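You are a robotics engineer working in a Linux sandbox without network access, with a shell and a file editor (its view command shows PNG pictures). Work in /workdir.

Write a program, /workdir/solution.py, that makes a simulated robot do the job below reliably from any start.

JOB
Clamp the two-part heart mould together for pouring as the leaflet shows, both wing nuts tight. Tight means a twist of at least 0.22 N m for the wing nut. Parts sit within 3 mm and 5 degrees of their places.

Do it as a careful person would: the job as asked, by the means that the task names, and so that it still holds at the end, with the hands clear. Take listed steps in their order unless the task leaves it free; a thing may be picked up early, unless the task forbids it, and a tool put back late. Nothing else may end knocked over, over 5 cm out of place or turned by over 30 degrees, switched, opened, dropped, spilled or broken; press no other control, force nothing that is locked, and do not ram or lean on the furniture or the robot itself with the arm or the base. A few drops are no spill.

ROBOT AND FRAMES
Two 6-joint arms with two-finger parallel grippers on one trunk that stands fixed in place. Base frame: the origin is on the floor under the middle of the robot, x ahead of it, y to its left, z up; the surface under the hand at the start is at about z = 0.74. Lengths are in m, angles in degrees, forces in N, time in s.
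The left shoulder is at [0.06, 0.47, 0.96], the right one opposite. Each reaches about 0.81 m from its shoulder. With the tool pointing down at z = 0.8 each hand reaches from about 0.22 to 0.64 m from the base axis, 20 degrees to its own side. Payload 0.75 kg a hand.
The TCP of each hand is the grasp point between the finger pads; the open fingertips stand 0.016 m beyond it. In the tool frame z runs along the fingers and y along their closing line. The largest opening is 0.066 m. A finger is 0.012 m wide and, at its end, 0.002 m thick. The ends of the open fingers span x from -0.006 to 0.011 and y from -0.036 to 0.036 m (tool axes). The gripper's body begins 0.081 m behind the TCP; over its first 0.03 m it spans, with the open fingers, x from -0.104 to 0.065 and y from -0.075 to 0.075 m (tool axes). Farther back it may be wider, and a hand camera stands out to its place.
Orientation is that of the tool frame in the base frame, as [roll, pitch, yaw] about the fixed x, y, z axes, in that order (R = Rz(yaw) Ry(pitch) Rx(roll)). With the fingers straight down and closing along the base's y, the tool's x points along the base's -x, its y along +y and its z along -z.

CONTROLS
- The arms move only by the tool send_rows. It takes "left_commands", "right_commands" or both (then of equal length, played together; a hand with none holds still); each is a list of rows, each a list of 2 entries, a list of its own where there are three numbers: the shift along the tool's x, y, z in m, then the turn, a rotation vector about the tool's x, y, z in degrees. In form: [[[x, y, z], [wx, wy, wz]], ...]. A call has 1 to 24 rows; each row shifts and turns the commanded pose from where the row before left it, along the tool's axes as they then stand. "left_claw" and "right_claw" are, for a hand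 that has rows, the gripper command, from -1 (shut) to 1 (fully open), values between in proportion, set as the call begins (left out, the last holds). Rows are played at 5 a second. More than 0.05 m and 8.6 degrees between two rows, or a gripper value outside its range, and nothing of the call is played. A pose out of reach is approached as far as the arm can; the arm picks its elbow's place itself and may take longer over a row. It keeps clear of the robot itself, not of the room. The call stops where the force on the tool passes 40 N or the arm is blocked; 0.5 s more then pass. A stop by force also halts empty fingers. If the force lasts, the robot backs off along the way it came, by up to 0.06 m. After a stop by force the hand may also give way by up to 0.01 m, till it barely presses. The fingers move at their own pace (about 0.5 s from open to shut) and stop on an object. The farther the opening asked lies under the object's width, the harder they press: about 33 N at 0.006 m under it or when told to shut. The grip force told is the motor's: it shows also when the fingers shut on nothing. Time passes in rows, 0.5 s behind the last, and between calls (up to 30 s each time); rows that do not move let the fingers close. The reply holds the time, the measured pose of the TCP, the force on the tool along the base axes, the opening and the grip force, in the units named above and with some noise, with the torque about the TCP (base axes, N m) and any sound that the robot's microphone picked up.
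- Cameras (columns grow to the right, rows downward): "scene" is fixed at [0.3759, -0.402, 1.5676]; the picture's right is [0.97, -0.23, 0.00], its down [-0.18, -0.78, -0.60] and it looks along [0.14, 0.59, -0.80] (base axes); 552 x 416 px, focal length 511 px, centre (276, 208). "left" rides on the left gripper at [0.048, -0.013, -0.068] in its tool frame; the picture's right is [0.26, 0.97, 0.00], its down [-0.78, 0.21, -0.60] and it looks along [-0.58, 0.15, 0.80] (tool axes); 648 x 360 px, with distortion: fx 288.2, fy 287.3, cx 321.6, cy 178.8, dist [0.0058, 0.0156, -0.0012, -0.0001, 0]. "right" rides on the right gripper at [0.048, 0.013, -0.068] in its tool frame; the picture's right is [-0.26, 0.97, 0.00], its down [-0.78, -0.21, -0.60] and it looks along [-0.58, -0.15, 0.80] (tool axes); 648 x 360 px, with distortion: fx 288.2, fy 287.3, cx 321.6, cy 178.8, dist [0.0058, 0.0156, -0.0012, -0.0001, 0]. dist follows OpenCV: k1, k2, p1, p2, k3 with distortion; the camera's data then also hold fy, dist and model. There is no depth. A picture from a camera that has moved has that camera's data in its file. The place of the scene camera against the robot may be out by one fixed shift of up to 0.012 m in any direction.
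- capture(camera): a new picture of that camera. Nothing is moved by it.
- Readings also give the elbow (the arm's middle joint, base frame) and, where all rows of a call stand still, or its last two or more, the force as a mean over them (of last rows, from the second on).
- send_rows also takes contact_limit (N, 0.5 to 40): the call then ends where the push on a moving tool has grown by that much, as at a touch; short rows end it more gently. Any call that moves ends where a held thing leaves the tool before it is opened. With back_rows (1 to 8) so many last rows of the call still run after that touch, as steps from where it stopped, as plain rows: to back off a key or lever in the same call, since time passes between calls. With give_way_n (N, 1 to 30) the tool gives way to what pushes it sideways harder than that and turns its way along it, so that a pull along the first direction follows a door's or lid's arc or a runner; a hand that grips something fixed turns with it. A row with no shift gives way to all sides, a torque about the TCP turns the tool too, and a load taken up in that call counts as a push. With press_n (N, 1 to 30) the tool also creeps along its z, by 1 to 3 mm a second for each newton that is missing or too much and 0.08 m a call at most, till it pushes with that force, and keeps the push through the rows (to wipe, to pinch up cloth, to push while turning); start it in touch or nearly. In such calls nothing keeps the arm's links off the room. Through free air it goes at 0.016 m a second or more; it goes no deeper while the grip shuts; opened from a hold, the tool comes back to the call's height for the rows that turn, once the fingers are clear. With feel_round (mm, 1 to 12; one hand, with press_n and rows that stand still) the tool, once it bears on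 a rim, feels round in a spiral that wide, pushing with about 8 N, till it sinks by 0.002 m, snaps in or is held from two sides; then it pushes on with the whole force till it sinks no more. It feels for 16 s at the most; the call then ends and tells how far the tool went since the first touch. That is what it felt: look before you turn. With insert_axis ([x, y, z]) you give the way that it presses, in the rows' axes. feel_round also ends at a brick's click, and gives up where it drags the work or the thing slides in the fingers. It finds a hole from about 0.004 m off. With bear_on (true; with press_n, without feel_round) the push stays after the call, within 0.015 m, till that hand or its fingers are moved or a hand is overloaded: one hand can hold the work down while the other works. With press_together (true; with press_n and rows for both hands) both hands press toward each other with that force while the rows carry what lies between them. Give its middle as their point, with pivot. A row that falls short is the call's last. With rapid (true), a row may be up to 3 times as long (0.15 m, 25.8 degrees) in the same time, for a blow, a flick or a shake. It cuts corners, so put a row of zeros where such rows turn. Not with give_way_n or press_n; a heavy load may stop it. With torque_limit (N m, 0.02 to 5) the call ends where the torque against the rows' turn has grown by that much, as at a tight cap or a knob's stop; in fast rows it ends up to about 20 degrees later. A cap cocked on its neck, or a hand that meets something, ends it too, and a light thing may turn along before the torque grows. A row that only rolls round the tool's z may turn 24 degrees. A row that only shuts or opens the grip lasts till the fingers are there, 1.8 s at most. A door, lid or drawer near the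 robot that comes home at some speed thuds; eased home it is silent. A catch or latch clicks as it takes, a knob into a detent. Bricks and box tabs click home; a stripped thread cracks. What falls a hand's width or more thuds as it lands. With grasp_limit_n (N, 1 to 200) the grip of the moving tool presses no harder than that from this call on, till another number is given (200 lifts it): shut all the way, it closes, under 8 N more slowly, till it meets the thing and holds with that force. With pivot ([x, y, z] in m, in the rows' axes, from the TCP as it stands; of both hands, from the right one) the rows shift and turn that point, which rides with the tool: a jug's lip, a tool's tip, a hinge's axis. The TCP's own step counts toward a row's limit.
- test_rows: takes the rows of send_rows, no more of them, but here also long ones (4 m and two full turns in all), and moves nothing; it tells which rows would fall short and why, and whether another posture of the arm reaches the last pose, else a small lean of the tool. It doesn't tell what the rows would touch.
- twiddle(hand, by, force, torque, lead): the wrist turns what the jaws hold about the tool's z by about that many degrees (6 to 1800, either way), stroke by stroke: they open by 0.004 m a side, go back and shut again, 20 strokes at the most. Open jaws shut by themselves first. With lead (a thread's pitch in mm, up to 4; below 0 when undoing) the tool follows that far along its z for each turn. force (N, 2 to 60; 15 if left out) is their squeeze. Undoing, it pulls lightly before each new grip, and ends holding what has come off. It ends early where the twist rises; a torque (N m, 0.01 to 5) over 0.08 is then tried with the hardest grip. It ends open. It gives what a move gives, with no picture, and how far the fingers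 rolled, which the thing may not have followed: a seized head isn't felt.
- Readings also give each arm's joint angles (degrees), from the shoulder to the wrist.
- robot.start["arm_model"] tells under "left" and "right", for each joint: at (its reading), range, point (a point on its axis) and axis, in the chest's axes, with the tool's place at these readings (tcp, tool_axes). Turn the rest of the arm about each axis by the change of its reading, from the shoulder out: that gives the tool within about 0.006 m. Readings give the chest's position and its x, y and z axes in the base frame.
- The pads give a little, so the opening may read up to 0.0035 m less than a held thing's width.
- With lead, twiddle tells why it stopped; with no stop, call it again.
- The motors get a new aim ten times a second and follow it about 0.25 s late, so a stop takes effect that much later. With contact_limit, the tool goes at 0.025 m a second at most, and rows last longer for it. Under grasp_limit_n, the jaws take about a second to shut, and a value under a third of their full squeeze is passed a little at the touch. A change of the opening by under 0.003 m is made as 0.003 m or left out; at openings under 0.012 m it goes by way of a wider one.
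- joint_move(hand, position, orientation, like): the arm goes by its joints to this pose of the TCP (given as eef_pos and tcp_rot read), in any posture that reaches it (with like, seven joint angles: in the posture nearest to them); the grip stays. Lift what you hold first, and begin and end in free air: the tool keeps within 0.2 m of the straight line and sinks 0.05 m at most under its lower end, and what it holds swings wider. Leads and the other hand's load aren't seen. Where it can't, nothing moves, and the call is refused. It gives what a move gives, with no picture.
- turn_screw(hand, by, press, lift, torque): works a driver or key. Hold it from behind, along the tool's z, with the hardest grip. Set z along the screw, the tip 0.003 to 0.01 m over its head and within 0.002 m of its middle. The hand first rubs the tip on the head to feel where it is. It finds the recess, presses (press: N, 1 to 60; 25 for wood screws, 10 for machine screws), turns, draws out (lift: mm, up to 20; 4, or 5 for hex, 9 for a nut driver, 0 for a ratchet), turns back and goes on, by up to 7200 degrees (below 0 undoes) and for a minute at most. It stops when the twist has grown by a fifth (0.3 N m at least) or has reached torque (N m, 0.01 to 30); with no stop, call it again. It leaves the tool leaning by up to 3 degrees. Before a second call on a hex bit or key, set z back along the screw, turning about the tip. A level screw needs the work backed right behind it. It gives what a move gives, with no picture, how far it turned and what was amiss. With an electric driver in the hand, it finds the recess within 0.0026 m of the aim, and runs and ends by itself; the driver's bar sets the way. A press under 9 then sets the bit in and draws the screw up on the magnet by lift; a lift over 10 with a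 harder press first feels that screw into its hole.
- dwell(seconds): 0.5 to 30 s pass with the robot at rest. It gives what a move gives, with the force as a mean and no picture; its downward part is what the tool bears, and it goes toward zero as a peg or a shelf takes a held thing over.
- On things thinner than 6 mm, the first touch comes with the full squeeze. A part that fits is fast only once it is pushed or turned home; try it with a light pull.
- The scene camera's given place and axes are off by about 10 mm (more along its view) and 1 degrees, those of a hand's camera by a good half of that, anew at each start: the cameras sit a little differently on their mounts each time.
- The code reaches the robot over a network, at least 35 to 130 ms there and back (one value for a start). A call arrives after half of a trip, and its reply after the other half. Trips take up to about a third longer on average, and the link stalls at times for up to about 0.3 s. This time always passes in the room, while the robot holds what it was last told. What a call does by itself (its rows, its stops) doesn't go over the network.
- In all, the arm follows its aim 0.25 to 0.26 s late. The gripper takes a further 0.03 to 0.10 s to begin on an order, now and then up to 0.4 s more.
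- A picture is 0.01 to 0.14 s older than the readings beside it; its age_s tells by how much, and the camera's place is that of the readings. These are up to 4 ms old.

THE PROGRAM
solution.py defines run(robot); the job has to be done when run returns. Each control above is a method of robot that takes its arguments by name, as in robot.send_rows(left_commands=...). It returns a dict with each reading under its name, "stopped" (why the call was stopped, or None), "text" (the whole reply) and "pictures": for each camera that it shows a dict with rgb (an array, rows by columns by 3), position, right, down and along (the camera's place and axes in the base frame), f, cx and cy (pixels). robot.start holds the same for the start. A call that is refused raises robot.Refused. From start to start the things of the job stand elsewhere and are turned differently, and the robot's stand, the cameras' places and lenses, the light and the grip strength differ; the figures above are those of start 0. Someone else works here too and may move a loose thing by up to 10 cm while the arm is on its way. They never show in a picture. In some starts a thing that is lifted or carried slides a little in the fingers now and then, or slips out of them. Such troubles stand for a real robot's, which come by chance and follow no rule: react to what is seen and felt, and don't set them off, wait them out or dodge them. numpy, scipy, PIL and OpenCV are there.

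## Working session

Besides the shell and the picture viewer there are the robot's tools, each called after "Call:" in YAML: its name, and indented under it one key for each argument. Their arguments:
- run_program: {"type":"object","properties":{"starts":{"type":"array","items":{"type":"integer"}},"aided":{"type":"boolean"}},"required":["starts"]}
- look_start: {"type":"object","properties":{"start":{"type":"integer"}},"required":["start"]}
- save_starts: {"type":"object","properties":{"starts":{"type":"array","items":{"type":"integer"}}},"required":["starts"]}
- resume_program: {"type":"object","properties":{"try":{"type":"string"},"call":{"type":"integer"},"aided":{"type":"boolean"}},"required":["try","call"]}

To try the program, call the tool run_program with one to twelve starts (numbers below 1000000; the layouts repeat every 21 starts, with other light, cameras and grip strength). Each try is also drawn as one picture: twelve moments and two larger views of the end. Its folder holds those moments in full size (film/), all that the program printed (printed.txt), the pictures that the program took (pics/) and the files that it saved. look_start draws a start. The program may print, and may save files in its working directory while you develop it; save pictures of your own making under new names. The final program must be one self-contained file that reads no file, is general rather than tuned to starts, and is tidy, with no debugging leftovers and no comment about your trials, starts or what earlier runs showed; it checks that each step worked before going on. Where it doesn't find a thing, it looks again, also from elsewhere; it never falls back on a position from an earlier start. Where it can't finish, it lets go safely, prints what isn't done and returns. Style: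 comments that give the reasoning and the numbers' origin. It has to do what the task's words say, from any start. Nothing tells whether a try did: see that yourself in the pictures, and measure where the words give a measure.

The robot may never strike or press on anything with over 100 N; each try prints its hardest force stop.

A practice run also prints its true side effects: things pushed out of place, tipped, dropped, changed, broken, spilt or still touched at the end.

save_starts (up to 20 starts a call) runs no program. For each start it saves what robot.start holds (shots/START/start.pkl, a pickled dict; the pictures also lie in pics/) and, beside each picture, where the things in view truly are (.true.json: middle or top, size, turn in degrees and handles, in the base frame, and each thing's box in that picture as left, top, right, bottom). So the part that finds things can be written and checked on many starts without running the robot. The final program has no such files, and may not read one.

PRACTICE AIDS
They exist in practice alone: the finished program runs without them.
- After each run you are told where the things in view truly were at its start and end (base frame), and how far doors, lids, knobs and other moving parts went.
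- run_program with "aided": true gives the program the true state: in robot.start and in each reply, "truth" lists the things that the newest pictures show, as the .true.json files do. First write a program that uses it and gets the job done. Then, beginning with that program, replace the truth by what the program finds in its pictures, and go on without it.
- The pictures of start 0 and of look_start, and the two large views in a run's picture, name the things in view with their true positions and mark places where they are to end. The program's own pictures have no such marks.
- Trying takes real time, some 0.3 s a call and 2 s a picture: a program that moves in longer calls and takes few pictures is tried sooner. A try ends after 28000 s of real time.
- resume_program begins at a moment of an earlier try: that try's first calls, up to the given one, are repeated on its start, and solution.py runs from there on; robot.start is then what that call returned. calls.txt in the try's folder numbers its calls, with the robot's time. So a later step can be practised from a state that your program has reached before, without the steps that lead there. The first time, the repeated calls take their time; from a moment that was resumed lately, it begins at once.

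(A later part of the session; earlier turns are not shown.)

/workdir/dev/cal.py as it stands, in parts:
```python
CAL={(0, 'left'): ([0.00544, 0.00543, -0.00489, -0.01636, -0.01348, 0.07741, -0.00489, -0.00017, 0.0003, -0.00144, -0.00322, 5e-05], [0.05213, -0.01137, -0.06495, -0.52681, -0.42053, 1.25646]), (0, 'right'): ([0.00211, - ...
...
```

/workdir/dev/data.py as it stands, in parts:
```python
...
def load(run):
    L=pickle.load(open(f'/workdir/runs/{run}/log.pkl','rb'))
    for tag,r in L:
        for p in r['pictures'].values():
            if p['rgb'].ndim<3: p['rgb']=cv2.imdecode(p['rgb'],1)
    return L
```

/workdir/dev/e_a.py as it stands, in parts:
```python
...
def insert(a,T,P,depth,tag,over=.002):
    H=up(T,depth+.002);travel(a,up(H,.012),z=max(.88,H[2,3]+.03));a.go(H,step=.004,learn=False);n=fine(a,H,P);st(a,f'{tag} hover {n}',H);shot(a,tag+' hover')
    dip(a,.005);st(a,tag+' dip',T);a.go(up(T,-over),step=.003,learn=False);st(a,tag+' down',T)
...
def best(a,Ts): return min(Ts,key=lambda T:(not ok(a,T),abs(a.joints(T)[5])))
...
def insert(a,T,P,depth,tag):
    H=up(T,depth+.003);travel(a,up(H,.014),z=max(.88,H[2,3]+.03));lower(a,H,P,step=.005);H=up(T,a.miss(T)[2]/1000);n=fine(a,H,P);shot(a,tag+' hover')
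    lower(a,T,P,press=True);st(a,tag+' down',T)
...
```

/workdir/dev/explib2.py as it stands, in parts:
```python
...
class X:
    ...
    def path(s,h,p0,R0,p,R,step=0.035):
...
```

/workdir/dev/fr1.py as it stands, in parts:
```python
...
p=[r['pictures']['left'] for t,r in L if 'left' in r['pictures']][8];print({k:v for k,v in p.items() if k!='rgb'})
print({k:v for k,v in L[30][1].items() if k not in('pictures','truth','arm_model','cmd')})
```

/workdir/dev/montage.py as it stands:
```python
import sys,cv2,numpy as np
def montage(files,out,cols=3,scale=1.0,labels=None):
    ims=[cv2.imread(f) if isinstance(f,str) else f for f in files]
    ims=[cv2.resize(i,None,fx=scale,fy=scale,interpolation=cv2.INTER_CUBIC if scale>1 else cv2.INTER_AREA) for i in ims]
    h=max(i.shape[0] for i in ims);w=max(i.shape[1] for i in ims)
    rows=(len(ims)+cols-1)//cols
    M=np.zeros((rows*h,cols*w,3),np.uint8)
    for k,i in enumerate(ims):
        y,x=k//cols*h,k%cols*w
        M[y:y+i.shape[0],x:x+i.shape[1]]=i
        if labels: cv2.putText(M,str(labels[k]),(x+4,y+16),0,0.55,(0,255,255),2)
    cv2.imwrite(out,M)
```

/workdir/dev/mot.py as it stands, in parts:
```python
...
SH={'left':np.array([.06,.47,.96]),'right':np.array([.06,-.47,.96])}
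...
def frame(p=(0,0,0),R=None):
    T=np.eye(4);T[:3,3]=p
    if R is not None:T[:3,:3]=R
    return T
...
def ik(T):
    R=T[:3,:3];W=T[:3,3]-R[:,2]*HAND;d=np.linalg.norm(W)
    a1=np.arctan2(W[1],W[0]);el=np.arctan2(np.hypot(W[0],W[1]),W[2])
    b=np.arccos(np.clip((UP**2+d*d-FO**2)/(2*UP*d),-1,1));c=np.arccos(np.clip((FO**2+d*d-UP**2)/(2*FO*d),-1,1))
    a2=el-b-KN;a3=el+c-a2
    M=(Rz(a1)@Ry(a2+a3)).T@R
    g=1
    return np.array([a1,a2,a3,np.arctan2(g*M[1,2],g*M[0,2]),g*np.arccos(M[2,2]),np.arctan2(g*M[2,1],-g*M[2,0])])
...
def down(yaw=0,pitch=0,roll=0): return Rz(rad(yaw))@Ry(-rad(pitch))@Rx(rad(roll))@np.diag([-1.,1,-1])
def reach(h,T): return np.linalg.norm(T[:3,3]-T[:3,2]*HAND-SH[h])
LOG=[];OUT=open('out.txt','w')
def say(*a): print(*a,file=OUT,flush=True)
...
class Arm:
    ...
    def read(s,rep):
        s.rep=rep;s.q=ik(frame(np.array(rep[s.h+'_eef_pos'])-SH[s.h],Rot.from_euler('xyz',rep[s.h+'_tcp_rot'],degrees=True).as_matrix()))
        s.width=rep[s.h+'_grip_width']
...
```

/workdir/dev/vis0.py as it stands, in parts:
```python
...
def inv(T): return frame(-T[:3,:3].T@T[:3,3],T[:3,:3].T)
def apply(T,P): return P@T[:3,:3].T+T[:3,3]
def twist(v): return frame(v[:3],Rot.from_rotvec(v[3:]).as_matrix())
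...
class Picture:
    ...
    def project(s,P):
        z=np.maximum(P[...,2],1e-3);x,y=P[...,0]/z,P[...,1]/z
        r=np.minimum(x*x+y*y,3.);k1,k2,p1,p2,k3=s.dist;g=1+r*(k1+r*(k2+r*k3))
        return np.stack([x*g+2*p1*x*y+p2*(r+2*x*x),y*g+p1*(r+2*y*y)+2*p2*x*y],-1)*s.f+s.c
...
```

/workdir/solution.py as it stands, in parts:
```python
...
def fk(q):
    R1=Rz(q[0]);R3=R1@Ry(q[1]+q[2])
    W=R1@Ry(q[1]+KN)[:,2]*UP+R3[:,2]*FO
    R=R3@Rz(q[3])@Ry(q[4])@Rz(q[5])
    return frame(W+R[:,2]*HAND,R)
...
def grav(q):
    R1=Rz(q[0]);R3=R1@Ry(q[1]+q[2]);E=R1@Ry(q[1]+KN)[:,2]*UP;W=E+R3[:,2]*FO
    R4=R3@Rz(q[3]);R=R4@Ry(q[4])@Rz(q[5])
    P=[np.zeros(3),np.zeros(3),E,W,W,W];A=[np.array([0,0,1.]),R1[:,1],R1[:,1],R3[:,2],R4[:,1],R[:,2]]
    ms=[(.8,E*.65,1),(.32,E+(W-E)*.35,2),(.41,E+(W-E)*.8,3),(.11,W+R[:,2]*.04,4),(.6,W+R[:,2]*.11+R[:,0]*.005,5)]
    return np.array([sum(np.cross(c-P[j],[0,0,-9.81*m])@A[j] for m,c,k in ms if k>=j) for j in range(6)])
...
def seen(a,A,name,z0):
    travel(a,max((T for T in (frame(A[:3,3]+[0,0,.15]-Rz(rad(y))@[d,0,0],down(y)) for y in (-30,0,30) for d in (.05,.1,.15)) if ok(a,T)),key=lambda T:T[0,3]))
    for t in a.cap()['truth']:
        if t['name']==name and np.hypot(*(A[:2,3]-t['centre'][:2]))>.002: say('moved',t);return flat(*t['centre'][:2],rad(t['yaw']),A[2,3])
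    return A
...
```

View /workdir/view/a.png

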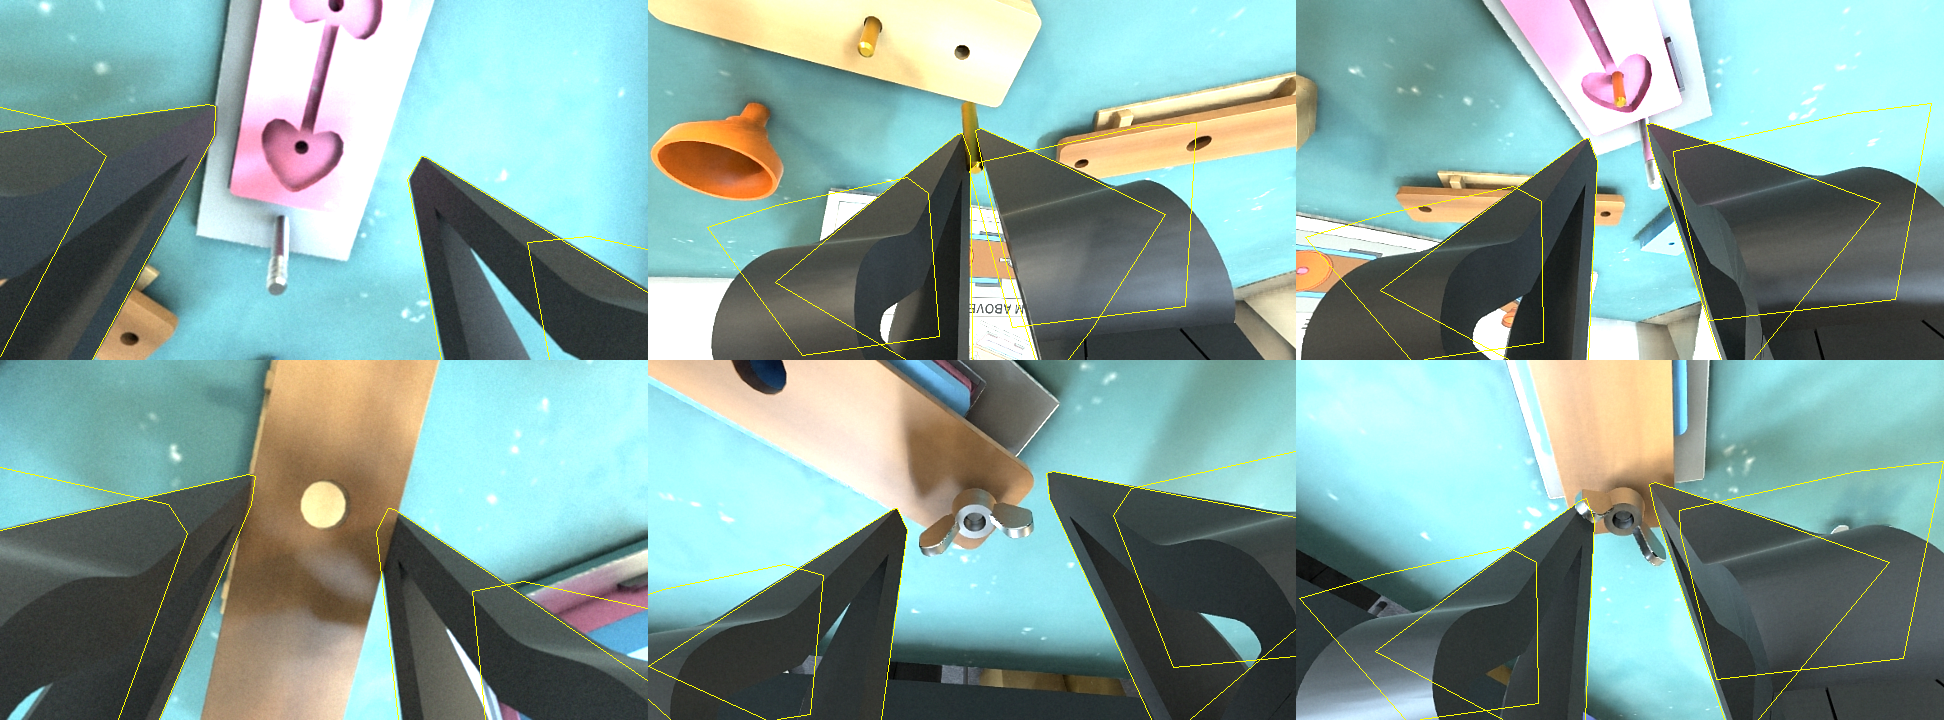

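```bash
cd /workdir/dev; cat > /tmp/t.py <<'EOF'
import sys;sys.path.insert(0,'/workdir/dev')
from vis0 import *;import pickle
from scipy.optimize import least_squares
from montage import montage
exec(open('/workdir/dev/cal.py').read())
L=[l for l in pickle.load(open('/workdir/runs/015_start6/log.pkl','rb')) if l['name']=='capture']
L2=[l for l in pickle.load(open('/workdir/runs/019_start6/log.pkl','rb')) if l['name']=='capture']
def P(l):
    d=dict(l['pic']);d['rgb']=cv2.imdecode(d['rgb'],1);return Picture(d),twist(np.array(CAL[6,l['h']][1]))
def bulge(v,w,s):
    a=np.radians(np.arange(-60,181,15));return np.array([(v[0]+v[2]*np.cos(t),s*(w*500+y),v[1]+v[2]*np.sin(t)) for t in a for y in (8,v[3])])/1000
def poly(p,M,V):
    C=apply(inv(M),V);C[:,2]=np.maximum(C[:,2],.004);return cv2.convexHull(p.project(C).astype(np.float32))
obs=[(L[4],-1,[(64,350),(80,275),(130,245),(200,228)]),(L[4],1,[(445,195),(485,181),(530,205),(570,270),(586,315)]),(L[6],-1,[(10,330),(30,272),(90,243),(160,228)]),(L[6],1,[(505,184),(565,167),(620,200)])]
PM={id(l):P(l) for l,_,_ in obs}
def res(v): return np.array([cv2.pointPolygonTest(poly(*PM[id(l)],bulge(v,l['width'],s)),(float(u[0]),float(u[1])),True) for l,s,U in obs for u in U])
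s=least_squares(res,[3,-46,22,32],diff_step=.01);print(s.x,s.fun.round(1))
ims=[]
for l in [L[3],L[4],L[6],L[15],L2[0],L2[1]]:
    p,M=P(l);im=np.clip(p.rgb[...,::-1]*1.6,0,255).astype(np.uint8).copy()
    for k in (-1,1): cv2.polylines(im,[poly(p,M,bulge(s.x,l['width'],k)).astype(np.int32)],True,(0,255,255))
    ims.append(im)
montage(ims,'/workdir/view/a.png',3,.6)
EOF
python3 /tmp/t.py
```

```text
[ 16.53610029 -49.72564129  11.55104071  25.34734877] [  4.4  -6.1  -1.4  -4.3   9.9   3.8   1.4  -2.   -4.4   2.9 -13.6 -10.7
 -12.   10.5   3.8   9. ]
```

```bash
cd /workdir/dev; cat > /tmp/t.py <<'EOF'
exec(open('/workdir/dev/mot.py').read().replace("open('out.txt','w')","open('/tmp/o.txt','w')"))
import json,itertools
Ls=json.load(open('layouts.json'))
print(type(Ls),list(Ls.items())[0] if isinstance(Ls,dict) else Ls[0])
R=np.c_[[-.256,.9666,0],[-.7757,-.2053,-.5969],[-.577,-.1528,.8024]];M=frame((.0477,.0125,-.0672),R)
m=np.ones((360,648),np.uint8);cv2.fillPoly(m,[np.array([(228,131),(239,154),(200,360),(0,360),(0,250),(100,215)]),np.array([(427,80),(427,109),(582,360),(648,360),(648,76)])],0)
m=cv2.erode(m,np.ones((31,31),np.uint8),borderValue=0)
X,Y=np.meshgrid(np.arange(.24,.73,.02),np.arange(-.44,.441,.02),indexing='ij');P=np.c_[X.ravel(),Y.ravel(),np.full(X.size,.74)]
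C=[]
for x,y,z,yaw,pitch in itertools.product(np.arange(.2,.55,.04),np.arange(-.4,.01,.05),(.98,1.04),range(-60,91,15),(-10,0,10)):
    T=frame((x,y,z),down(yaw,pitch));q=deg(ik(frame(-SH['right'])@T))
    if reach('right',T)>.55 or reach('right',T)<.3 or not 35<q[4]<115 or abs(q[3])>40: continue
    c=apply(inv(T@M),P);uv=(c[:,:2]/np.maximum(c[:,2:],1e-3)*288+[321,179]).astype(int);ok=(uv>=0).all(1)&(uv[:,0]<648)&(uv[:,1]<360)
    v=np.zeros(len(P));d=np.linalg.norm(c,axis=1);v[ok]=m[uv[ok,1],uv[ok,0]];v*=np.clip((.33/d)**2*((T@M)[2,3]-.74)/d*1.3,0,1)
    C.append(((x,y,z,yaw,pitch),v.reshape(X.shape)))
V=np.array([c[1] for c in C]);print(len(C))
def score(S): 
    A=np.concatenate([S,S[...,::-1]],-3);A=np.sort(A,-3);return (np.sqrt(A[...,-1,:,:])+.35*np.sqrt(A[...,-2,:,:])).mean((-1,-2))
rng=np.random.default_rng(0);best=[]
for tr in range(4):
    ix=list(rng.integers(len(C),size=3))
    for it in range(9):
        k=it%3;S=np.repeat(V[ix][None],len(V),0).astype(np.float32);S[:,k]=V;s=score(S);ix[k]=s.argmax()
    best.append((s.max(),ix));print(s.max(),[np.round(C[i][0],2).tolist() for i in ix])
ix=max(best)[1];A=np.concatenate([V[ix],V[ix][...,::-1]]).max(0)
print('\n'.join(''.join(str(min(9,int(v*10))) for v in r[::-1]) for r in A[::-1]))
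EOF
python3 /tmp/t.py
```

```text
<class 'dict'> ('0', [{'name': 'blue mould half', 'centre': [0.559, 0.323, 0.749], 'size': [0.118, 0.056, 0.018], 'yaw': 8.0, 'tilt': 0, 'foot_top_z': [0.74, 0.758]}, {'name': 'clamp bar', 'centre': [0.589, 0.068, 0.756], 'size': [0.188, 0.044, 0.008], 'yaw': -93.0, 'tilt': 0, 'foot_top_z': [0.752, 0.76], 'box': [431, 184, 460, 212]}, {'name': 'clamp bar rest', 'centre': [0.589, 0.068, 0.746], 'size': [0.13, 0.06, 0.012], 'yaw': -93.0, 'tilt': 0, 'foot_top_z': [0.74, 0.752]}, {'name': 'clamp base', 'centre': [0.487, 0.135, 0.774], 'size': [0.194, 0.09, 0.069], 'yaw': -87.0, 'tilt': 0, 'foot_top_z': [0.74, 0.809], 'box': [478, 33, 668, 117]}, {'name': 'core pin', 'centre': [0.541, -0.139, 0.765], 'size': [0.006, 0.006, 0.034], 'yaw': -107.0, 'tilt': 0, 'foot_top_z': [0.748, 0.782], 'box': [344, 193, 349, 207]}, {'name': 'core pin', 'centre': [0.553, -0.101, 0.765], 'size': [0.006, 0.006, 0.034], 'yaw': -107.0, 'tilt': 0, 'foot_top_z': [0.748, 0.782], 'box': [372, 194, 380, 208]}, {'name': 'parts block', 'centre': [0.54, -0.144, 0.75], 'size': [0.15, 0.05, 0.02], 'yaw': -107.0, 'tilt': 0, 'foot_top_z': [0.74, 0.76], 'box': [287, 172, 399, 210]}, {'name': 'pink mould half', 'centre': [0.378, 0.087, 0.75], 'size': [0.118, 0.056, 0.02], 'yaw': 82.0, 'tilt': 0, 'foot_top_z': [0.74, 0.76], 'box': [468, -13, 631, 54]}, {'name': 'pouring funnel', 'centre': [0.425, -0.075, 0.765], 'size': [0.048, 0.048, 0.05], 'yaw': 125.0, 'tilt': 0, 'foot_top_z': [0.74, 0.79], 'box': [359, 91, 408, 139]}, {'name': 'wing nut', 'centre': [0.352, -0.028, 0.748], 'size': [0.039, 0.017, 0.021], 'yaw': -154.0, 'tilt': 90, 'foot_top_z': [0.74, 0.757], 'box': [400, -5, 433, 35]}, {'name': 'wing nut', 'centre': [0.645, -0.176, 0.748], 'size': [0.039, 0.017, 0.021], 'yaw':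 172.0, 'tilt': 90, 'foot_top_z': [0.74, 0.757], 'box': [331, 234, 345, 251]}])
3628
1.0884963 [[0.36, -0.35, 0.98, 90.0, -10.0], [0.52, -0.35, 0.98, 75.0, -10.0], [0.28, -0.15, 0.98, 15.0, -10.0]]
1.0961727 [[0.44, -0.4, 0.98, 90.0, -10.0], [0.28, -0.1, 0.98, 15.0, -10.0], [0.44, -0.2, 0.98, -30.0, -10.0]]
1.0914062 [[0.24, -0.25, 0.98, 60.0, -10.0], [0.48, -0.25, 0.98, 60.0, -10.0], [0.36, -0.25, 0.98, -15.0, -10.0]]
1.0901148 [[0.32, -0.35, 0.98, 90.0, -10.0], [0.32, -0.15, 0.98, 0.0, -10.0], [0.52, -0.35, 0.98, 75.0, -10.0]]
555554444555522222222202222222225555444455555
666654455555522222222222222222225555554456666
666665555566622223222222222322226665555566666
777755566666633333333323333333336666665557777
888755666777734433333333333334437777666557888
888866677788844433333535333334448887776668888
999666778888954444444767444444459888877666999
999667788999995444448777844444599999887766999
999677889999995444498848894444599999988776999
999999999999995555999555999555599999999999999
999999999999999569995555599965999999999999999
999999999999999699966666669996999999999999999
999999999999999999777666777999999999999999999
999999999999999997777777777799999999999999999
999999999999999988888878888889999999999999999
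999999999999999999999888999999999999999999999
999999999999999999999999999999999999999999999
399999999999999999999999999999999999999999993
499889999999799999999999999999997999999988994
599789999997699999999929999999996799999987995
599988999999999999999929999999999999999889995
569978999999999999999929999999999999999879965
559978899999999999999929999999999999998879955
559977889999999999999999999999999999988779955
458887789999999999999999999999999999987788854
```

```bash
mkdir -p /workdir/dev/src; cd /workdir/dev; cat > src/a_geom.py <<'EOF'
import itertools

import cv2
import numpy as np
from scipy.spatial import ConvexHull
from scipy.spatial.transform import Rotation

rad, deg = np.radians, np.degrees
MM = 0.001
TABLE = 0.74
HANDS = ("left", "right")


# ---------------------------------------------------------------- frames
# A pose is a 4 x 4 matrix. Most helpers also take stacks of poses.

def turn(axis, angle):
    """Turn about the x, y or z axis (0, 1, 2) by an angle in radians."""
    T = np.tile(np.eye(4), np.shape(angle) + (1, 1))
    i, j = (axis + 1) % 3, (axis + 2) % 3
    T[..., i, i] = T[..., j, j] = np.cos(angle)
    T[..., j, i] = np.sin(angle)
    T[..., i, j] = -np.sin(angle)
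    return T


def shift(x=0.0, y=0.0, z=0.0):
    T = np.tile(np.eye(4), np.broadcast(x, y, z).shape + (1, 1))
    T[..., 0, 3], T[..., 1, 3], T[..., 2, 3] = x, y, z
    return T


def frame(position, R):
    T = shift(*position)
    T[:3, :3] = R
    return T


def inv(T):
    out = np.zeros_like(T)
    out[..., :3, :3] = T[..., :3, :3].swapaxes(-1, -2)
    out[..., :3, 3:] = -out[..., :3, :3] @ T[..., :3, 3:]
    out[..., 3, 3] = 1
    return out


def apply(T, points):
    return points @ T[..., :3, :3].swapaxes(-1, -2) + T[..., None, :3, 3]


def twist(v):
    """Pose from a shift and a rotation vector."""
    return frame(v[:3], cv2.Rodrigues(np.array(v[3:], float))[0])


def untwist(T):
    return np.r_[T[:3, 3], Rotation.from_matrix(T[:3, :3]).as_rotvec()]


def raised(T, dz):
    return shift(z=dz) @ T


def on_table(x, y, yaw):
    return shift(x, y, TABLE) @ turn(2, yaw)


def pointing_down(x, y, z, yaw, pitch=0):
    return shift(x, y, z) @ turn(2, rad(yaw)) @ turn(1, np.pi - rad(pitch))


HALF_TURN = turn(2, np.pi)


# ---------------------------------------------------------------- arm kinematics
# Link lengths as robot.start["arm_model"] gives them: an upper arm of 0.3 m with the elbow 0.06 m
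# to its side, a forearm of 0.3 m, and three wrist axes that meet 0.2 m behind the TCP.

UPPER, KNEE, FORE, HAND = np.hypot(0.3, 0.06), np.arctan2(0.06, 0.3), 0.3, 0.1998


def forward(q):
    """Tool pose in the shoulder's frame."""
    elbow = turn(2, q[..., 0]) @ turn(1, q[..., 1] + KNEE) @ shift(z=UPPER)
    wrist = elbow @ turn(1, q[..., 2] - KNEE) @ shift(z=FORE)
    return wrist @ turn(2, q[..., 3]) @ turn(1, q[..., 4]) @ turn(2, q[..., 5]) @ shift(z=HAND)


def inverse(T):
    """Joint angles (elbow up, wrist bent down) and the wrist's distance from the shoulder."""
    W = T[..., :3, 3] - T[..., :3, 2] * HAND
    d = np.linalg.norm(W, axis=-1)
    q0 = np.arctan2(W[..., 1], W[..., 0])
    slope = np.arctan2(np.hypot(W[..., 0], W[..., 1]), W[..., 2])
    q1 = slope - KNEE - np.arccos(np.clip((UPPER**2 + d * d - FORE**2) / (2 * UPPER * d), -1, 1))
    q2 = slope - q1 + np.arccos(np.clip((FORE**2 + d * d - UPPER**2) / (2 * FORE * d), -1, 1))
    M = turn(1, -q1 - q2) @ turn(2, -q0) @ T
    q3 = np.arctan2(M[..., 1, 2], M[..., 0, 2])
    q5 = np.arctan2(M[..., 2, 1], -M[..., 2, 0])
    return np.stack([q0, q1, q2, q3, np.arccos(np.clip(M[..., 2, 2], -1, 1)), q5], -1), d


def friction_band(q):
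    """Middle and half width of the band of (command - reading) in which each joint stands still.

    The middle is the sag of the soft joints under the links' weight, the width is their friction,
    which grows with that load. Masses and gains are fitted to the joints' readings in free motion.
    """
    waist = turn(2, q[0])
    elbow = (waist @ turn(1, q[1] + KNEE))[:3, 2] * UPPER
    fore = waist @ turn(1, q[1] + q[2])
    wrist = elbow + fore[:3, 2] * FORE
    rolled = fore @ turn(2, q[3])
    along = (rolled @ turn(1, q[4]))[:3, 2]
    masses = [(0.8, elbow * 0.65), (0.32, elbow + (wrist - elbow) * 0.35),
              (0.41, elbow + (wrist - elbow) * 0.8), (0.71, wrist + along * 0.1)]
    axes = [(np.zeros(3), waist[:3, 1], 0), (elbow, waist[:3, 1], 1), (wrist, fore[:3, 2], 3), (wrist, rolled[:3, 1], 3)]
    load = np.zeros(6)
    for j, (point, axis, first) in enumerate(axes, 1):
        load[j] = sum(np.cross(c - point, [0, 0, -9.81 * m]) @ axis for m, c in masses[first:])
    middle = -load * rad([0, 0.145, 0.17, 1.6, 0.8, 0])
    half = rad([0.12, 0.25, 0.2, 0.12, 0.25, 0.12]) + np.abs(load) * rad([0, 0.075, 0.07, 0, 0, 0])
    return middle, half
EOF
cat > rec.py <<'EOF'

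# ---- development recorder
import pickle
class Rec:
    def __init__(s,robot): s.r=robot;s.start=robot.start;s.Refused=robot.Refused;s.log=[('start',{},s.pack(robot.start))]
    def pack(s,rep):
        rep=dict(rep);rep['pictures']={k:{**p,'rgb':cv2.imencode('.png',p['rgb'])[1]} for k,p in (rep.get('pictures') or {}).items()};return rep
    def __getattr__(s,name):
        def f(**k):
            try: rep=getattr(s.r,name)(**k)
            except s.Refused as e: s.log.append((name,k,{'refused':str(e),'pictures':{}}));raise
            s.log.append((name,k,s.pack(rep)));return rep
        return f
    def save(s): pickle.dump(s.log,open('log.pkl','wb'))
EOF
cat > e_b.py <<'EOF'
SH={'left':shift(.06,.47,.96),'right':shift(.06,-.47,.96)}
def goto(r,h,T,free=False):
    q,d=inverse(inv(SH[h])@T);m,hw=friction_band(q);c=q+m;F=SH[h]@forward(c);c=deg(c)
    r.joint_move(hand=h,position=F[:3,3].tolist(),orientation=Rotation.from_matrix(F[:3,:3]).as_euler('xyz',degrees=True).tolist(),like=[c[0],c[1],0.,*c[2:]])
def ok(h,T):
    q,d=inverse(inv(SH[h])@T);q=deg(q);return d<.58 and 20<q[4]<120 and abs(q[3])<80 and abs(q[5])<168
def run(robot):
    r=Rec(robot);rng=np.random.default_rng(int(robot.start['pictures']['scene']['f']*1000))
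    try:
        park=lambda h:goto(r,h,pointing_down(.27,.43*(1 if h=='left' else -1),1.02,0))
        park('left');park('right');seen={}
        def cap(c):
            for t in r.capture(camera=c)['truth']: seen[t['name'],round(t['centre'][0],2),round(t['centre'][1],2)]=t
        cap('scene')
        for h,s in (('right',1),('left',-1)):
            for x,y,yaw in ((.26,-.27,60),(.46,-.26,60),(.36,-.14,-15)): goto(r,h,pointing_down(x,y*s,1.,yaw*s,-10));cap(h)
            park(h)
        for h in ('right','left'):
            for t in list(seen.values()):
                if not any(k in t['name'] for k in ('nut','funnel','base','half','block')) and t['name']!='clamp bar': continue
                c=np.array(t['centre']);c[2]=t['foot_top_z'][1]
                if np.linalg.norm(c-SH[h][:3,3])>np.linalg.norm(c-SH['left' if h=='right' else 'right'][:3,3]): continue
                for k in range(300):
                    T=shift(*c)@turn(2,rng.uniform(-3.2,3.2))@turn(1,np.pi+rad(rng.uniform(-1,1)*(20+k/12)))
                    if ok(h,T@shift(z=-.06)) and ok(h,T@shift(z=-.13)): break
                else: continue
                goto(r,h,T@shift(z=-.14));cap(h)
                if 'nut' in t['name'] or 'block' in t['name'] or 'funnel' in t['name']: goto(r,h,T@shift(z=-.075));cap(h);goto(r,h,T@shift(z=-.14))
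            park(h)
    finally: r.save()
EOF
cat src/a_geom.py rec.py e_b.py > ../solution.py; python3 -c "
exec(open('/workdir/solution.py').read())
q=rad([10,30,70,20,60,-100.]);print(deg(inverse(forward(q))[0]),deg(friction_band(q)))
import sys;sys.path.insert(0,'.');import mot;print(np.abs(mot.fk(q)-forward(q)).max(),np.abs(mot.down(30,10)-pointing_down(0,0,0,30,10)[:3,:3]).max(),deg(mot.grav(q)*rad([0,.145,.17,1.6,.8,0])))"
```

```text
[  10.   30.   70.   20.   60. -100.] [[-0.         -1.08181676 -0.60818688  0.32507316 -0.17402974 -0.        ]
 [ 0.12        0.8095604   0.45042989  0.12        0.25        0.12      ]]
2.220446049250313e-16 5.551115123125783e-17 [ 0.    1.08  0.61 -0.28  0.18  0.  ]
```

Call:
run_program:
  starts: [42,44,45,46,49,50,53,54,55,56,58,61]
  aided: true

```text
start 42: the program ran to its end; ended at 48 s after 47 calls; force stops 0; side effects: none; picture: runs/030_start42/film.png
truly, at the start (base frame, m): clamp base middle [0.487, 0.135, 0.774], turned -87.0 degrees; pink mould half middle [0.378, 0.087, 0.75], turned 82.0 degrees; core pin middle [0.553, -0.101, 0.765], turned -107.0 degrees; core pin middle [0.541, -0.139, 0.765], turned -107.0 degrees; blue mould half middle [0.559, 0.323, 0.749], turned 8.0 degrees; clamp bar middle [0.589, 0.068, 0.756], turned -93.0 degrees; pouring funnel middle [0.425, -0.075, 0.765], turned 125.0 degrees; wing nut middle [0.352, -0.028, 0.748], turned -154.0 degrees; wing nut middle [0.645, -0.176, 0.748], turned 172.0 degrees; clamp bar rest middle [0.589, 0.068, 0.746], turned -93.0 degrees; parts block middle [0.54, -0.144, 0.75], turned -107.0 degrees; cottage ridge beam middle [0.514, 0.51, 0.746], turned -90.0 degrees
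truly, at the end (base frame, m): clamp base middle [0.487, 0.135, 0.774], turned -87.0 degrees; pink mould half middle [0.378, 0.087, 0.75], turned 82.0 degrees; core pin middle [0.553, -0.101, 0.765], turned -107.0 degrees; core pin middle [0.541, -0.139, 0.765], turned -107.0 degrees; blue mould half middle [0.559, 0.323, 0.749], turned 8.0 degrees; clamp bar middle [0.589, 0.068, 0.756], turned -93.0 degrees; pouring funnel middle [0.425, -0.075, 0.765], turned 125.0 degrees; wing nut middle [0.352, -0.028, 0.748], turned -154.0 degrees; wing nut middle [0.645, -0.176, 0.748], turned 172.0 degrees; cottage ridge beam middle [0.514, 0.51, 0.746], turned -90.0 degrees; cottage roof slab middle [0.514, 0.583, 0.754], turned 90.0 degrees; cottage roof slab middle [0.514, 0.662, 0.754], turned -90.0 degrees

start 44: the program ran to its end; ended at 58 s after 47 calls; force stops 0; side effects: none; picture: runs/030_start44/film.png
truly, at the start (base frame, m): clamp base middle [0.436, -0.011, 0.774], turned 83.0 degrees; pink mould half middle [0.456, 0.248, 0.75], turned 79.0 degrees; core pin middle [0.579, -0.12, 0.765], turned -91.0 degrees; core pin middle [0.578, -0.16, 0.765], turned -91.0 degrees; blue mould half middle [0.608, 0.273, 0.749], turned 77.0 degrees; clamp bar middle [0.577, 0.028, 0.756], turned -116.0 degrees; pouring funnel middle [0.441, -0.223, 0.765], turned 131.0 degrees; wing nut middle [0.503, -0.336, 0.748], turned 156.0 degrees; wing nut middle [0.284, -0.036, 0.748], turned -170.0 degrees; parts block middle [0.578, -0.165, 0.75], turned -91.0 degrees; clamp bar rest middle [0.577, 0.028, 0.746], turned -116.0 degrees; cottage ridge beam middle [0.514, 0.41, 0.746], turned -90.0 degrees
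truly, at the end (base frame, m): clamp base middle [0.436, -0.011, 0.774], turned 83.0 degrees; pink mould half middle [0.456, 0.248, 0.75], turned 79.0 degrees; core pin middle [0.579, -0.12, 0.765], turned -91.0 degrees; core pin middle [0.578, -0.16, 0.765], turned -91.0 degrees; blue mould half middle [0.608, 0.273, 0.749], turned 77.0 degrees; clamp bar middle [0.577, 0.028, 0.756], turned -116.0 degrees; pouring funnel middle [0.441, -0.223, 0.765], turned 131.0 degrees; wing nut middle [0.503, -0.336, 0.748], turned 156.0 degrees; wing nut middle [0.284, -0.036, 0.748], turned -170.0 degrees; cottage ridge beam middle [0.514, 0.41, 0.746], turned -90.0 degrees; cottage roof slab middle [0.514, 0.483, 0.754], turned 90.0 degrees; cottage roof slab middle [0.514, 0.562, 0.754], turned -90.0 degrees

start 45: the program ran to its end; ended at 51 s after 49 calls; force stops 0; side effects: none; picture: runs/030_start45/film.png
truly, at the start (base frame, m): clamp base middle [0.517, -0.01, 0.774], turned -98.0 degrees; pink mould half middle [0.462, 0.203, 0.75], turned -45.0 degrees; core pin middle [0.527, -0.202, 0.765], turned -100.0 degrees; core pin middle [0.521, -0.242, 0.765], turned -100.0 degrees; blue mould half middle [0.631, 0.205, 0.749], turned -57.0 degrees; clamp bar middle [0.639, -0.15, 0.756], turned -100.0 degrees; pouring funnel middle [0.409, -0.296, 0.765], turned -106.0 degrees; wing nut middle [0.347, -0.038, 0.748], turned -55.0 degrees; wing nut middle [0.349, -0.163, 0.748], turned 63.0 degrees; parts block middle [0.52, -0.247, 0.75], turned -100.0 degrees; cottage ridge beam middle [0.514, 0.31, 0.746], turned -90.0 degrees; clamp bar rest middle [0.639, -0.15, 0.746], turned -100.0 degrees; cottage roof slab middle [0.514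, 0.383, 0.754], turned 90.0 degrees
truly, at the end (base frame, m): clamp base middle [0.517, -0.01, 0.774], turned -98.0 degrees; pink mould half middle [0.462, 0.203, 0.75], turned -45.0 degrees; blue mould half middle [0.631, 0.205, 0.749], turned -57.0 degrees; clamp bar middle [0.639, -0.15, 0.756], turned -100.0 degrees; pouring funnel middle [0.409, -0.296, 0.765], turned -106.0 degrees; wing nut middle [0.347, -0.038, 0.748], turned -55.0 degrees; wing nut middle [0.349, -0.163, 0.748], turned 63.0 degrees; cottage roof slab middle [0.514, 0.462, 0.754], turned -90.0 degrees; cottage roof slab middle [0.514, 0.383, 0.754], turned 90.0 degrees; cottage ridge beam middle [0.514, 0.31, 0.746], turned -90.0 degrees; cottage base middle [0.519, 0.597, 0.752], turned -90.0 degrees; parts block middle [0.52, -0.247, 0.75], turned -100.0 degrees

start 46: the program ran to its end; ended at 59 s after 49 calls; force stops 0; side effects: none; picture: runs/030_start46/film.png
truly, at the start (base frame, m): clamp base middle [0.362, -0.111, 0.774], turned 174.0 degrees; pink mould half middle [0.449, 0.196, 0.75], turned -87.0 degrees; core pin middle [0.508, -0.221, 0.765], turned -77.0 degrees; core pin middle [0.517, -0.26, 0.765], turned -77.0 degrees; blue mould half middle [0.576, 0.112, 0.749], turned 131.0 degrees; clamp bar middle [0.622, -0.165, 0.756], turned -81.0 degrees; pouring funnel middle [0.389, -0.241, 0.765], turned -139.0 degrees; wing nut middle [0.43, 0.02, 0.748], turned 6.0 degrees; wing nut middle [0.513, -0.383, 0.748], turned -99.0 degrees; parts block middle [0.518, -0.265, 0.75], turned -77.0 degrees; clamp bar rest middle [0.622, -0.165, 0.746], turned -81.0 degrees; cottage ridge beam middle [0.514, 0.31, 0.746], turned -90.0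 degrees
truly, at the end (base frame, m): clamp base middle [0.362, -0.111, 0.774], turned 174.0 degrees; pink mould half middle [0.449, 0.196, 0.75], turned -87.0 degrees; core pin middle [0.508, -0.221, 0.765], turned -77.0 degrees; core pin middle [0.517, -0.26, 0.765], turned -77.0 degrees; blue mould half middle [0.576, 0.112, 0.749], turned 131.0 degrees; clamp bar middle [0.622, -0.165, 0.756], turned -81.0 degrees; pouring funnel middle [0.389, -0.241, 0.765], turned -139.0 degrees; wing nut middle [0.43, 0.02, 0.748], turned 6.0 degrees; wing nut middle [0.513, -0.383, 0.748], turned -99.0 degrees; cottage roof slab middle [0.514, 0.383, 0.754], turned 90.0 degrees; cottage roof slab middle [0.514, 0.462, 0.754], turned -90.0 degrees; cottage ridge beam middle [0.514, 0.31, 0.746], turned -90.0 degrees; parts block middle [0.518, -0.265, 0.75], turned -77.0 degrees; cottage base middle [0.519, 0.597, 0.752], turned -90.0 degrees

start 49: the program ran to its end; ended at 58 s after 49 calls; force stops 0; side effects: none; picture: runs/030_start49/film.png
truly, at the start (base frame, m): clamp base middle [0.418, -0.045, 0.774], turned -172.0 degrees; pink mould half middle [0.37, 0.135, 0.75], turned -149.0 degrees; core pin middle [0.579, -0.237, 0.765], turned -90.0 degrees; core pin middle [0.579, -0.277, 0.765], turned -90.0 degrees; blue mould half middle [0.595, 0.164, 0.749], turned 116.0 degrees; clamp bar middle [0.623, -0.094, 0.756], turned -124.0 degrees; pouring funnel middle [0.43, -0.352, 0.765], turned 59.0 degrees; wing nut middle [0.657, -0.341, 0.748], turned 27.0 degrees; wing nut middle [0.443, -0.162, 0.748], turned -89.0 degrees; parts block middle [0.579, -0.282, 0.75], turned -90.0 degrees
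truly, at the end (base frame, m): clamp base middle [0.418, -0.045, 0.774], turned -172.0 degrees; pink mould half middle [0.37, 0.135, 0.75], turned -149.0 degrees; core pin middle [0.579, -0.277, 0.765], turned -90.0 degrees; blue mould half middle [0.595, 0.164, 0.749], turned 116.0 degrees; clamp bar middle [0.623, -0.094, 0.756], turned -124.0 degrees; pouring funnel middle [0.43, -0.352, 0.765], turned 59.0 degrees; wing nut middle [0.657, -0.341, 0.748], turned 27.0 degrees; wing nut middle [0.443, -0.162, 0.748], turned -89.0 degrees; cottage roof slab middle [0.514, 0.463, 0.754], turned -90.0 degrees; cottage roof slab middle [0.514, 0.383, 0.754], turned 90.0 degrees; cottage ridge beam middle [0.514, 0.311, 0.746], turned -90.0 degrees; cottage base middle [0.519, 0.598, 0.752], turned -90.0 degrees; parts block middle [0.579, -0.282, 0.75], turned -90.0 degrees

start 50: the program ran to its end; ended at 46 s after 47 calls; force stops 0; side effects: none; picture: runs/030_start50/film.png
truly, at the start (base frame, m): clamp base middle [0.426, -0.04, 0.774], turned 153.0 degrees; pink mould half middle [0.415, 0.114, 0.75], turned 166.0 degrees; core pin middle [0.579, -0.137, 0.765], turned -90.0 degrees; core pin middle [0.579, -0.177, 0.765], turned -90.0 degrees; blue mould half middle [0.578, 0.226, 0.749], turned 20.0 degrees; clamp bar middle [0.601, 0.068, 0.756], turned -94.0 degrees; pouring funnel middle [0.329, -0.248, 0.765], turned 82.0 degrees; wing nut middle [0.507, -0.243, 0.748], turned 73.0 degrees; wing nut middle [0.656, -0.195, 0.748], turned -44.0 degrees; parts block middle [0.579, -0.182, 0.75], turned -90.0 degrees; clamp bar rest middle [0.601, 0.068, 0.746], turned -94.0 degrees
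truly, at the end (base frame, m): clamp base middle [0.426, -0.04, 0.774], turned 153.0 degrees; pink mould half middle [0.415, 0.114, 0.75], turned 166.0 degrees; core pin middle [0.579, -0.137, 0.765], turned -90.0 degrees; core pin middle [0.579, -0.177, 0.765], turned -90.0 degrees; blue mould half middle [0.578, 0.226, 0.749], turned 20.0 degrees; clamp bar middle [0.601, 0.068, 0.756], turned -94.0 degrees; pouring funnel middle [0.329, -0.248, 0.765], turned 82.0 degrees; wing nut middle [0.507, -0.243, 0.748], turned 73.0 degrees; wing nut middle [0.656, -0.195, 0.748], turned -44.0 degrees

start 53: the program ran to its end; ended at 47 s after 49 calls; force stops 0; side effects: none; picture: runs/030_start53/film.png
truly, at the start (base frame, m): clamp base middle [0.355, -0.049, 0.774], turned -2.0 degrees; pink mould half middle [0.386, 0.21, 0.75], turned -65.0 degrees; core pin middle [0.555, -0.235, 0.765], turned -108.0 degrees; core pin middle [0.542, -0.273, 0.765], turned -108.0 degrees; blue mould half middle [0.582, 0.161, 0.749], turned -79.0 degrees; clamp bar middle [0.64, -0.089, 0.756], turned -60.0 degrees; pouring funnel middle [0.519, -0.097, 0.765], turned 137.0 degrees; wing nut middle [0.451, -0.277, 0.748], turned -62.0 degrees; wing nut middle [0.68, -0.271, 0.748], turned 127.0 degrees; parts block middle [0.54, -0.277, 0.75], turned -108.0 degrees
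truly, at the end (base frame, m): clamp base middle [0.355, -0.049, 0.774], turned -2.0 degrees; pink mould half middle [0.386, 0.21, 0.75], turned -65.0 degrees; blue mould half middle [0.582, 0.161, 0.749], turned -79.0 degrees; clamp bar middle [0.64, -0.089, 0.756], turned -60.0 degrees; wing nut middle [0.68, -0.271, 0.748], turned 127.0 degrees; cottage roof slab middle [0.514, 0.462, 0.754], turned -90.0 degrees; cottage roof slab middle [0.514, 0.383, 0.754], turned 90.0 degrees; cottage ridge beam middle [0.514, 0.31, 0.746], turned -90.0 degrees; cottage base middle [0.519, 0.597, 0.752], turned -90.0 degrees; parts block middle [0.54, -0.277, 0.75], turned -108.0 degrees

start 54: the program ran to its end; ended at 57 s after 47 calls; force stops 0; side effects: none; picture: runs/030_start54/film.png
truly, at the start (base frame, m): clamp base middle [0.444, 0.002, 0.774], turned -10.0 degrees; pink mould half middle [0.416, 0.188, 0.75], turned 6.0 degrees; core pin middle [0.528, -0.299, 0.765], turned -89.0 degrees; core pin middle [0.529, -0.339, 0.765], turned -89.0 degrees; blue mould half middle [0.582, 0.202, 0.749], turned 55.0 degrees; clamp bar middle [0.623, -0.04, 0.756], turned -89.0 degrees; pouring funnel middle [0.423, -0.135, 0.765], turned -25.0 degrees; wing nut middle [0.281, -0.255, 0.748], turned -139.0 degrees; wing nut middle [0.558, -0.146, 0.748], turned 2.0 degrees; parts block middle [0.529, -0.344, 0.75], turned -89.0 degrees
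truly, at the end (base frame, m): clamp base middle [0.444, 0.002, 0.774], turned -10.0 degrees; pink mould half middle [0.416, 0.188, 0.75], turned 6.0 degrees; core pin middle [0.529, -0.339, 0.765], turned -89.0 degrees; blue mould half middle [0.582, 0.202, 0.749], turned 55.0 degrees; clamp bar middle [0.623, -0.04, 0.756], turned -89.0 degrees; pouring funnel middle [0.423, -0.135, 0.765], turned -25.0 degrees; wing nut middle [0.281, -0.255, 0.748], turned -139.0 degrees; wing nut middle [0.558, -0.146, 0.748], turned 2.0 degrees; cottage roof slab middle [0.514, 0.463, 0.754], turned -90.0 degrees; cottage roof slab middle [0.514, 0.383, 0.754], turned 90.0 degrees; parts block middle [0.529, -0.344, 0.75], turned -89.0 degrees; cottage ridge beam middle [0.514, 0.311, 0.746], turned -90.0 degrees; cottage base middle [0.519, 0.598, 0.752], turned -90.0 degrees

start 55: the program ran to its end; ended at 55 s after 49 calls; force stops 0; side effects: none; picture: runs/030_start55/film.png
truly, at the start (base frame, m): clamp base middle [0.514, 0.022, 0.774], turned -102.0 degrees; pink mould half middle [0.45, 0.191, 0.75], turned 10.0 degrees; core pin middle [0.529, -0.233, 0.765], turned -87.0 degrees; core pin middle [0.531, -0.273, 0.765], turned -87.0 degrees; blue mould half middle [0.596, 0.22, 0.749], turned 99.0 degrees; clamp bar middle [0.647, -0.066, 0.756], turned -75.0 degrees; pouring funnel middle [0.365, -0.132, 0.765], turned 170.0 degrees; wing nut middle [0.599, -0.305, 0.748], turned -99.0 degrees; wing nut middle [0.451, -0.209, 0.748], turned 173.0 degrees; parts block middle [0.531, -0.278, 0.75], turned -87.0 degrees; clamp bar rest middle [0.647, -0.066, 0.746], turned -75.0 degrees
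truly, at the end (base frame, m): clamp base middle [0.514, 0.022, 0.774], turned -102.0 degrees; pink mould half middle [0.45, 0.191, 0.75], turned 10.0 degrees; blue mould half middle [0.596, 0.22, 0.749], turned 99.0 degrees; clamp bar middle [0.647, -0.066, 0.756], turned -75.0 degrees; pouring funnel middle [0.365, -0.132, 0.765], turned 170.0 degrees; wing nut middle [0.599, -0.305, 0.748], turned -99.0 degrees; wing nut middle [0.451, -0.209, 0.748], turned 173.0 degrees; cottage roof slab middle [0.514, 0.433, 0.754], turned 90.0 degrees; cottage ridge beam middle [0.514, 0.36, 0.746], turned -90.0 degrees; cottage roof slab middle [0.514, 0.512, 0.754], turned -90.0 degrees; parts block middle [0.531, -0.278, 0.75], turned -87.0 degrees; cottage base middle [0.519, 0.647, 0.752], turned -90.0 degrees

start 56: the program crashed; ended at 44 s after 43 calls; force stops 0; side effects: none; picture: runs/030_start56/film.png
truly, at the start (base frame, m): clamp base middle [0.429, 0.015, 0.774], turned 142.0 degrees; pink mould half middle [0.439, 0.229, 0.75], turned 42.0 degrees; core pin middle [0.633, -0.18, 0.765], turned -95.0 degrees; core pin middle [0.629, -0.22, 0.765], turned -95.0 degrees; blue mould half middle [0.598, 0.239, 0.749], turned 85.0 degrees; clamp bar middle [0.618, 0.021, 0.756], turned -69.0 degrees; pouring funnel middle [0.452, -0.275, 0.765], turned 13.0 degrees; wing nut middle [0.526, -0.221, 0.748], turned 55.0 degrees; wing nut middle [0.408, -0.173, 0.748], turned 25.0 degrees; clamp bar rest middle [0.618, 0.021, 0.746], turned -69.0 degrees; cottage ridge beam middle [0.514, 0.361, 0.746], turned -90.0 degrees; parts block middle [0.629, -0.225, 0.75], turned -95.0 degrees
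truly, at the end (base frame, m): clamp base middle [0.429, 0.015, 0.774], turned 142.0 degrees; pink mould half middle [0.439, 0.229, 0.75], turned 42.0 degrees; blue mould half middle [0.598, 0.239, 0.749], turned 85.0 degrees; clamp bar middle [0.618, 0.021, 0.756], turned -69.0 degrees; pouring funnel middle [0.452, -0.275, 0.765], turned 13.0 degrees; wing nut middle [0.526, -0.221, 0.748], turned 55.0 degrees; wing nut middle [0.408, -0.173, 0.748], turned 25.0 degrees; cottage ridge beam middle [0.514, 0.361, 0.746], turned -90.0 degrees; cottage roof slab middle [0.514, 0.433, 0.754], turned 90.0 degrees; cottage roof heart middle [0.649, 0.373, 0.764], turned -90.0 degrees; clamp bar rest middle [0.618, 0.021, 0.746], turned -69.0 degrees; cottage chimney middle [0.649, 0.448, 0.756], turned -90.0 degrees; cottage roof slab middle [0.514, 0.513, 0.754], turned -90.0 degrees; battery tea light middle [0.649, 0.518, 0.759], turned -90.0 degrees; heart mould leaflet middle [0.795, -0.066, 0.873], turned -88.0 degrees; cottage base middle [0.519, 0.648, 0.752], turned -90.0 degrees
Traceback (most recent call last):
  File "solution.py", line 164, in run
    goto(r,h,T@shift(z=-.14));cap(h)
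    ~~~~^^^^^^^^^^^^^^^^^^^^^
  File "solution.py", line 141, in goto
    r.joint_move(hand=h,position=F[:3,3].tolist(),orientation=Rotation.from_matrix(F[:3,:3]).as_euler('xyz',degrees=True).tolist(),like=[c[0],c[1],0.,*c[2:]])
    ~~~~~~~~~~~~^^^^^^^^^^^^^^^^^^^^^^^^^^^^^^^^^^^^^^^^^^^^^^^^^^^^^^^^^^^^^^^^^^^^^^^^^^^^^^^^^^^^^^^^^^^^^^^^^^^^^^^^^^^^^^^^^^^^^^^^^^^^^^^^^^^^^^^^^^^^^^
  File "solution.py", line 133, in f
    try: rep=getattr(s.r,name)(**k)
             ~~~~~~~~~~~~~~~~~^^^^^
Refused: it found no way there; nothing moved

start 58: the program ran to its end; ended at 62 s after 47 calls; force stops 0; side effects: none; picture: runs/030_start58/film.png
truly, at the start (base frame, m): clamp base middle [0.431, -0.054, 0.774], turned 174.0 degrees; pink mould half middle [0.325, 0.266, 0.75], turned -2.0 degrees; core pin middle [0.532, -0.174, 0.765], turned -89.0 degrees; core pin middle [0.533, -0.214, 0.765], turned -89.0 degrees; blue mould half middle [0.558, 0.266, 0.749], turned -139.0 degrees; clamp bar middle [0.624, 0.011, 0.756], turned -79.0 degrees; pouring funnel middle [0.56, -0.353, 0.765], turned 66.0 degrees; wing nut middle [0.627, -0.181, 0.748], turned 127.0 degrees; wing nut middle [0.727, -0.239, 0.748], turned -56.0 degrees; parts block middle [0.533, -0.219, 0.75], turned -89.0 degrees; clamp bar rest middle [0.624, 0.011, 0.746], turned -79.0 degrees; cottage ridge beam middle [0.514, 0.361, 0.746], turned -90.0 degrees
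truly, at the end (base frame, m): clamp base middle [0.431, -0.054, 0.774], turned 174.0 degrees; pink mould half middle [0.325, 0.266, 0.75], turned -2.0 degrees; blue mould half middle [0.558, 0.266, 0.749], turned -139.0 degrees; clamp bar middle [0.624, 0.011, 0.756], turned -79.0 degrees; pouring funnel middle [0.56, -0.353, 0.765], turned 66.0 degrees; wing nut middle [0.627, -0.181, 0.748], turned 127.0 degrees; wing nut middle [0.727, -0.239, 0.748], turned -56.0 degrees; cottage roof slab middle [0.514, 0.433, 0.754], turned 90.0 degrees; cottage ridge beam middle [0.514, 0.361, 0.746], turned -90.0 degrees; cottage roof slab middle [0.514, 0.513, 0.754], turned -90.0 degrees; cottage base middle [0.519, 0.648, 0.752], turned -90.0 degrees; parts block middle [0.533, -0.219, 0.75], turned -89.0 degrees

start 61: the program ran to its end; ended at 52 s after 49 calls; force stops 0; side effects: none; picture: runs/030_start61/film.png
truly, at the start (base frame, m): clamp base middle [0.363, -0.12, 0.774], turned 32.0 degrees; pink mould half middle [0.316, 0.07, 0.75], turned 165.0 degrees; core pin middle [0.616, -0.215, 0.765], turned -90.0 degrees; core pin middle [0.617, -0.255, 0.765], turned -90.0 degrees; blue mould half middle [0.492, 0.172, 0.749], turned 163.0 degrees; clamp bar middle [0.626, -0.009, 0.756], turned -97.0 degrees; pouring funnel middle [0.322, -0.256, 0.765], turned 6.0 degrees; wing nut middle [0.45, -0.365, 0.748], turned 49.0 degrees; wing nut middle [0.526, -0.276, 0.748], turned 176.0 degrees; parts block middle [0.617, -0.26, 0.75], turned -90.0 degrees; clamp bar rest middle [0.626, -0.009, 0.746], turned -97.0 degrees; cottage ridge beam middle [0.514, 0.31, 0.746], turned -90.0 degrees; cottage roof slab middle [0.514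, 0.383, 0.754], turned 90.0 degrees
truly, at the end (base frame, m): clamp base middle [0.363, -0.12, 0.774], turned 32.0 degrees; pink mould half middle [0.316, 0.07, 0.75], turned 165.0 degrees; core pin middle [0.616, -0.215, 0.765], turned -90.0 degrees; blue mould half middle [0.492, 0.172, 0.749], turned 163.0 degrees; clamp bar middle [0.626, -0.009, 0.756], turned -97.0 degrees; pouring funnel middle [0.322, -0.256, 0.765], turned 6.0 degrees; wing nut middle [0.45, -0.365, 0.748], turned 49.0 degrees; wing nut middle [0.526, -0.276, 0.748], turned 176.0 degrees; cottage base middle [0.519, 0.597, 0.752], turned -90.0 degrees
```

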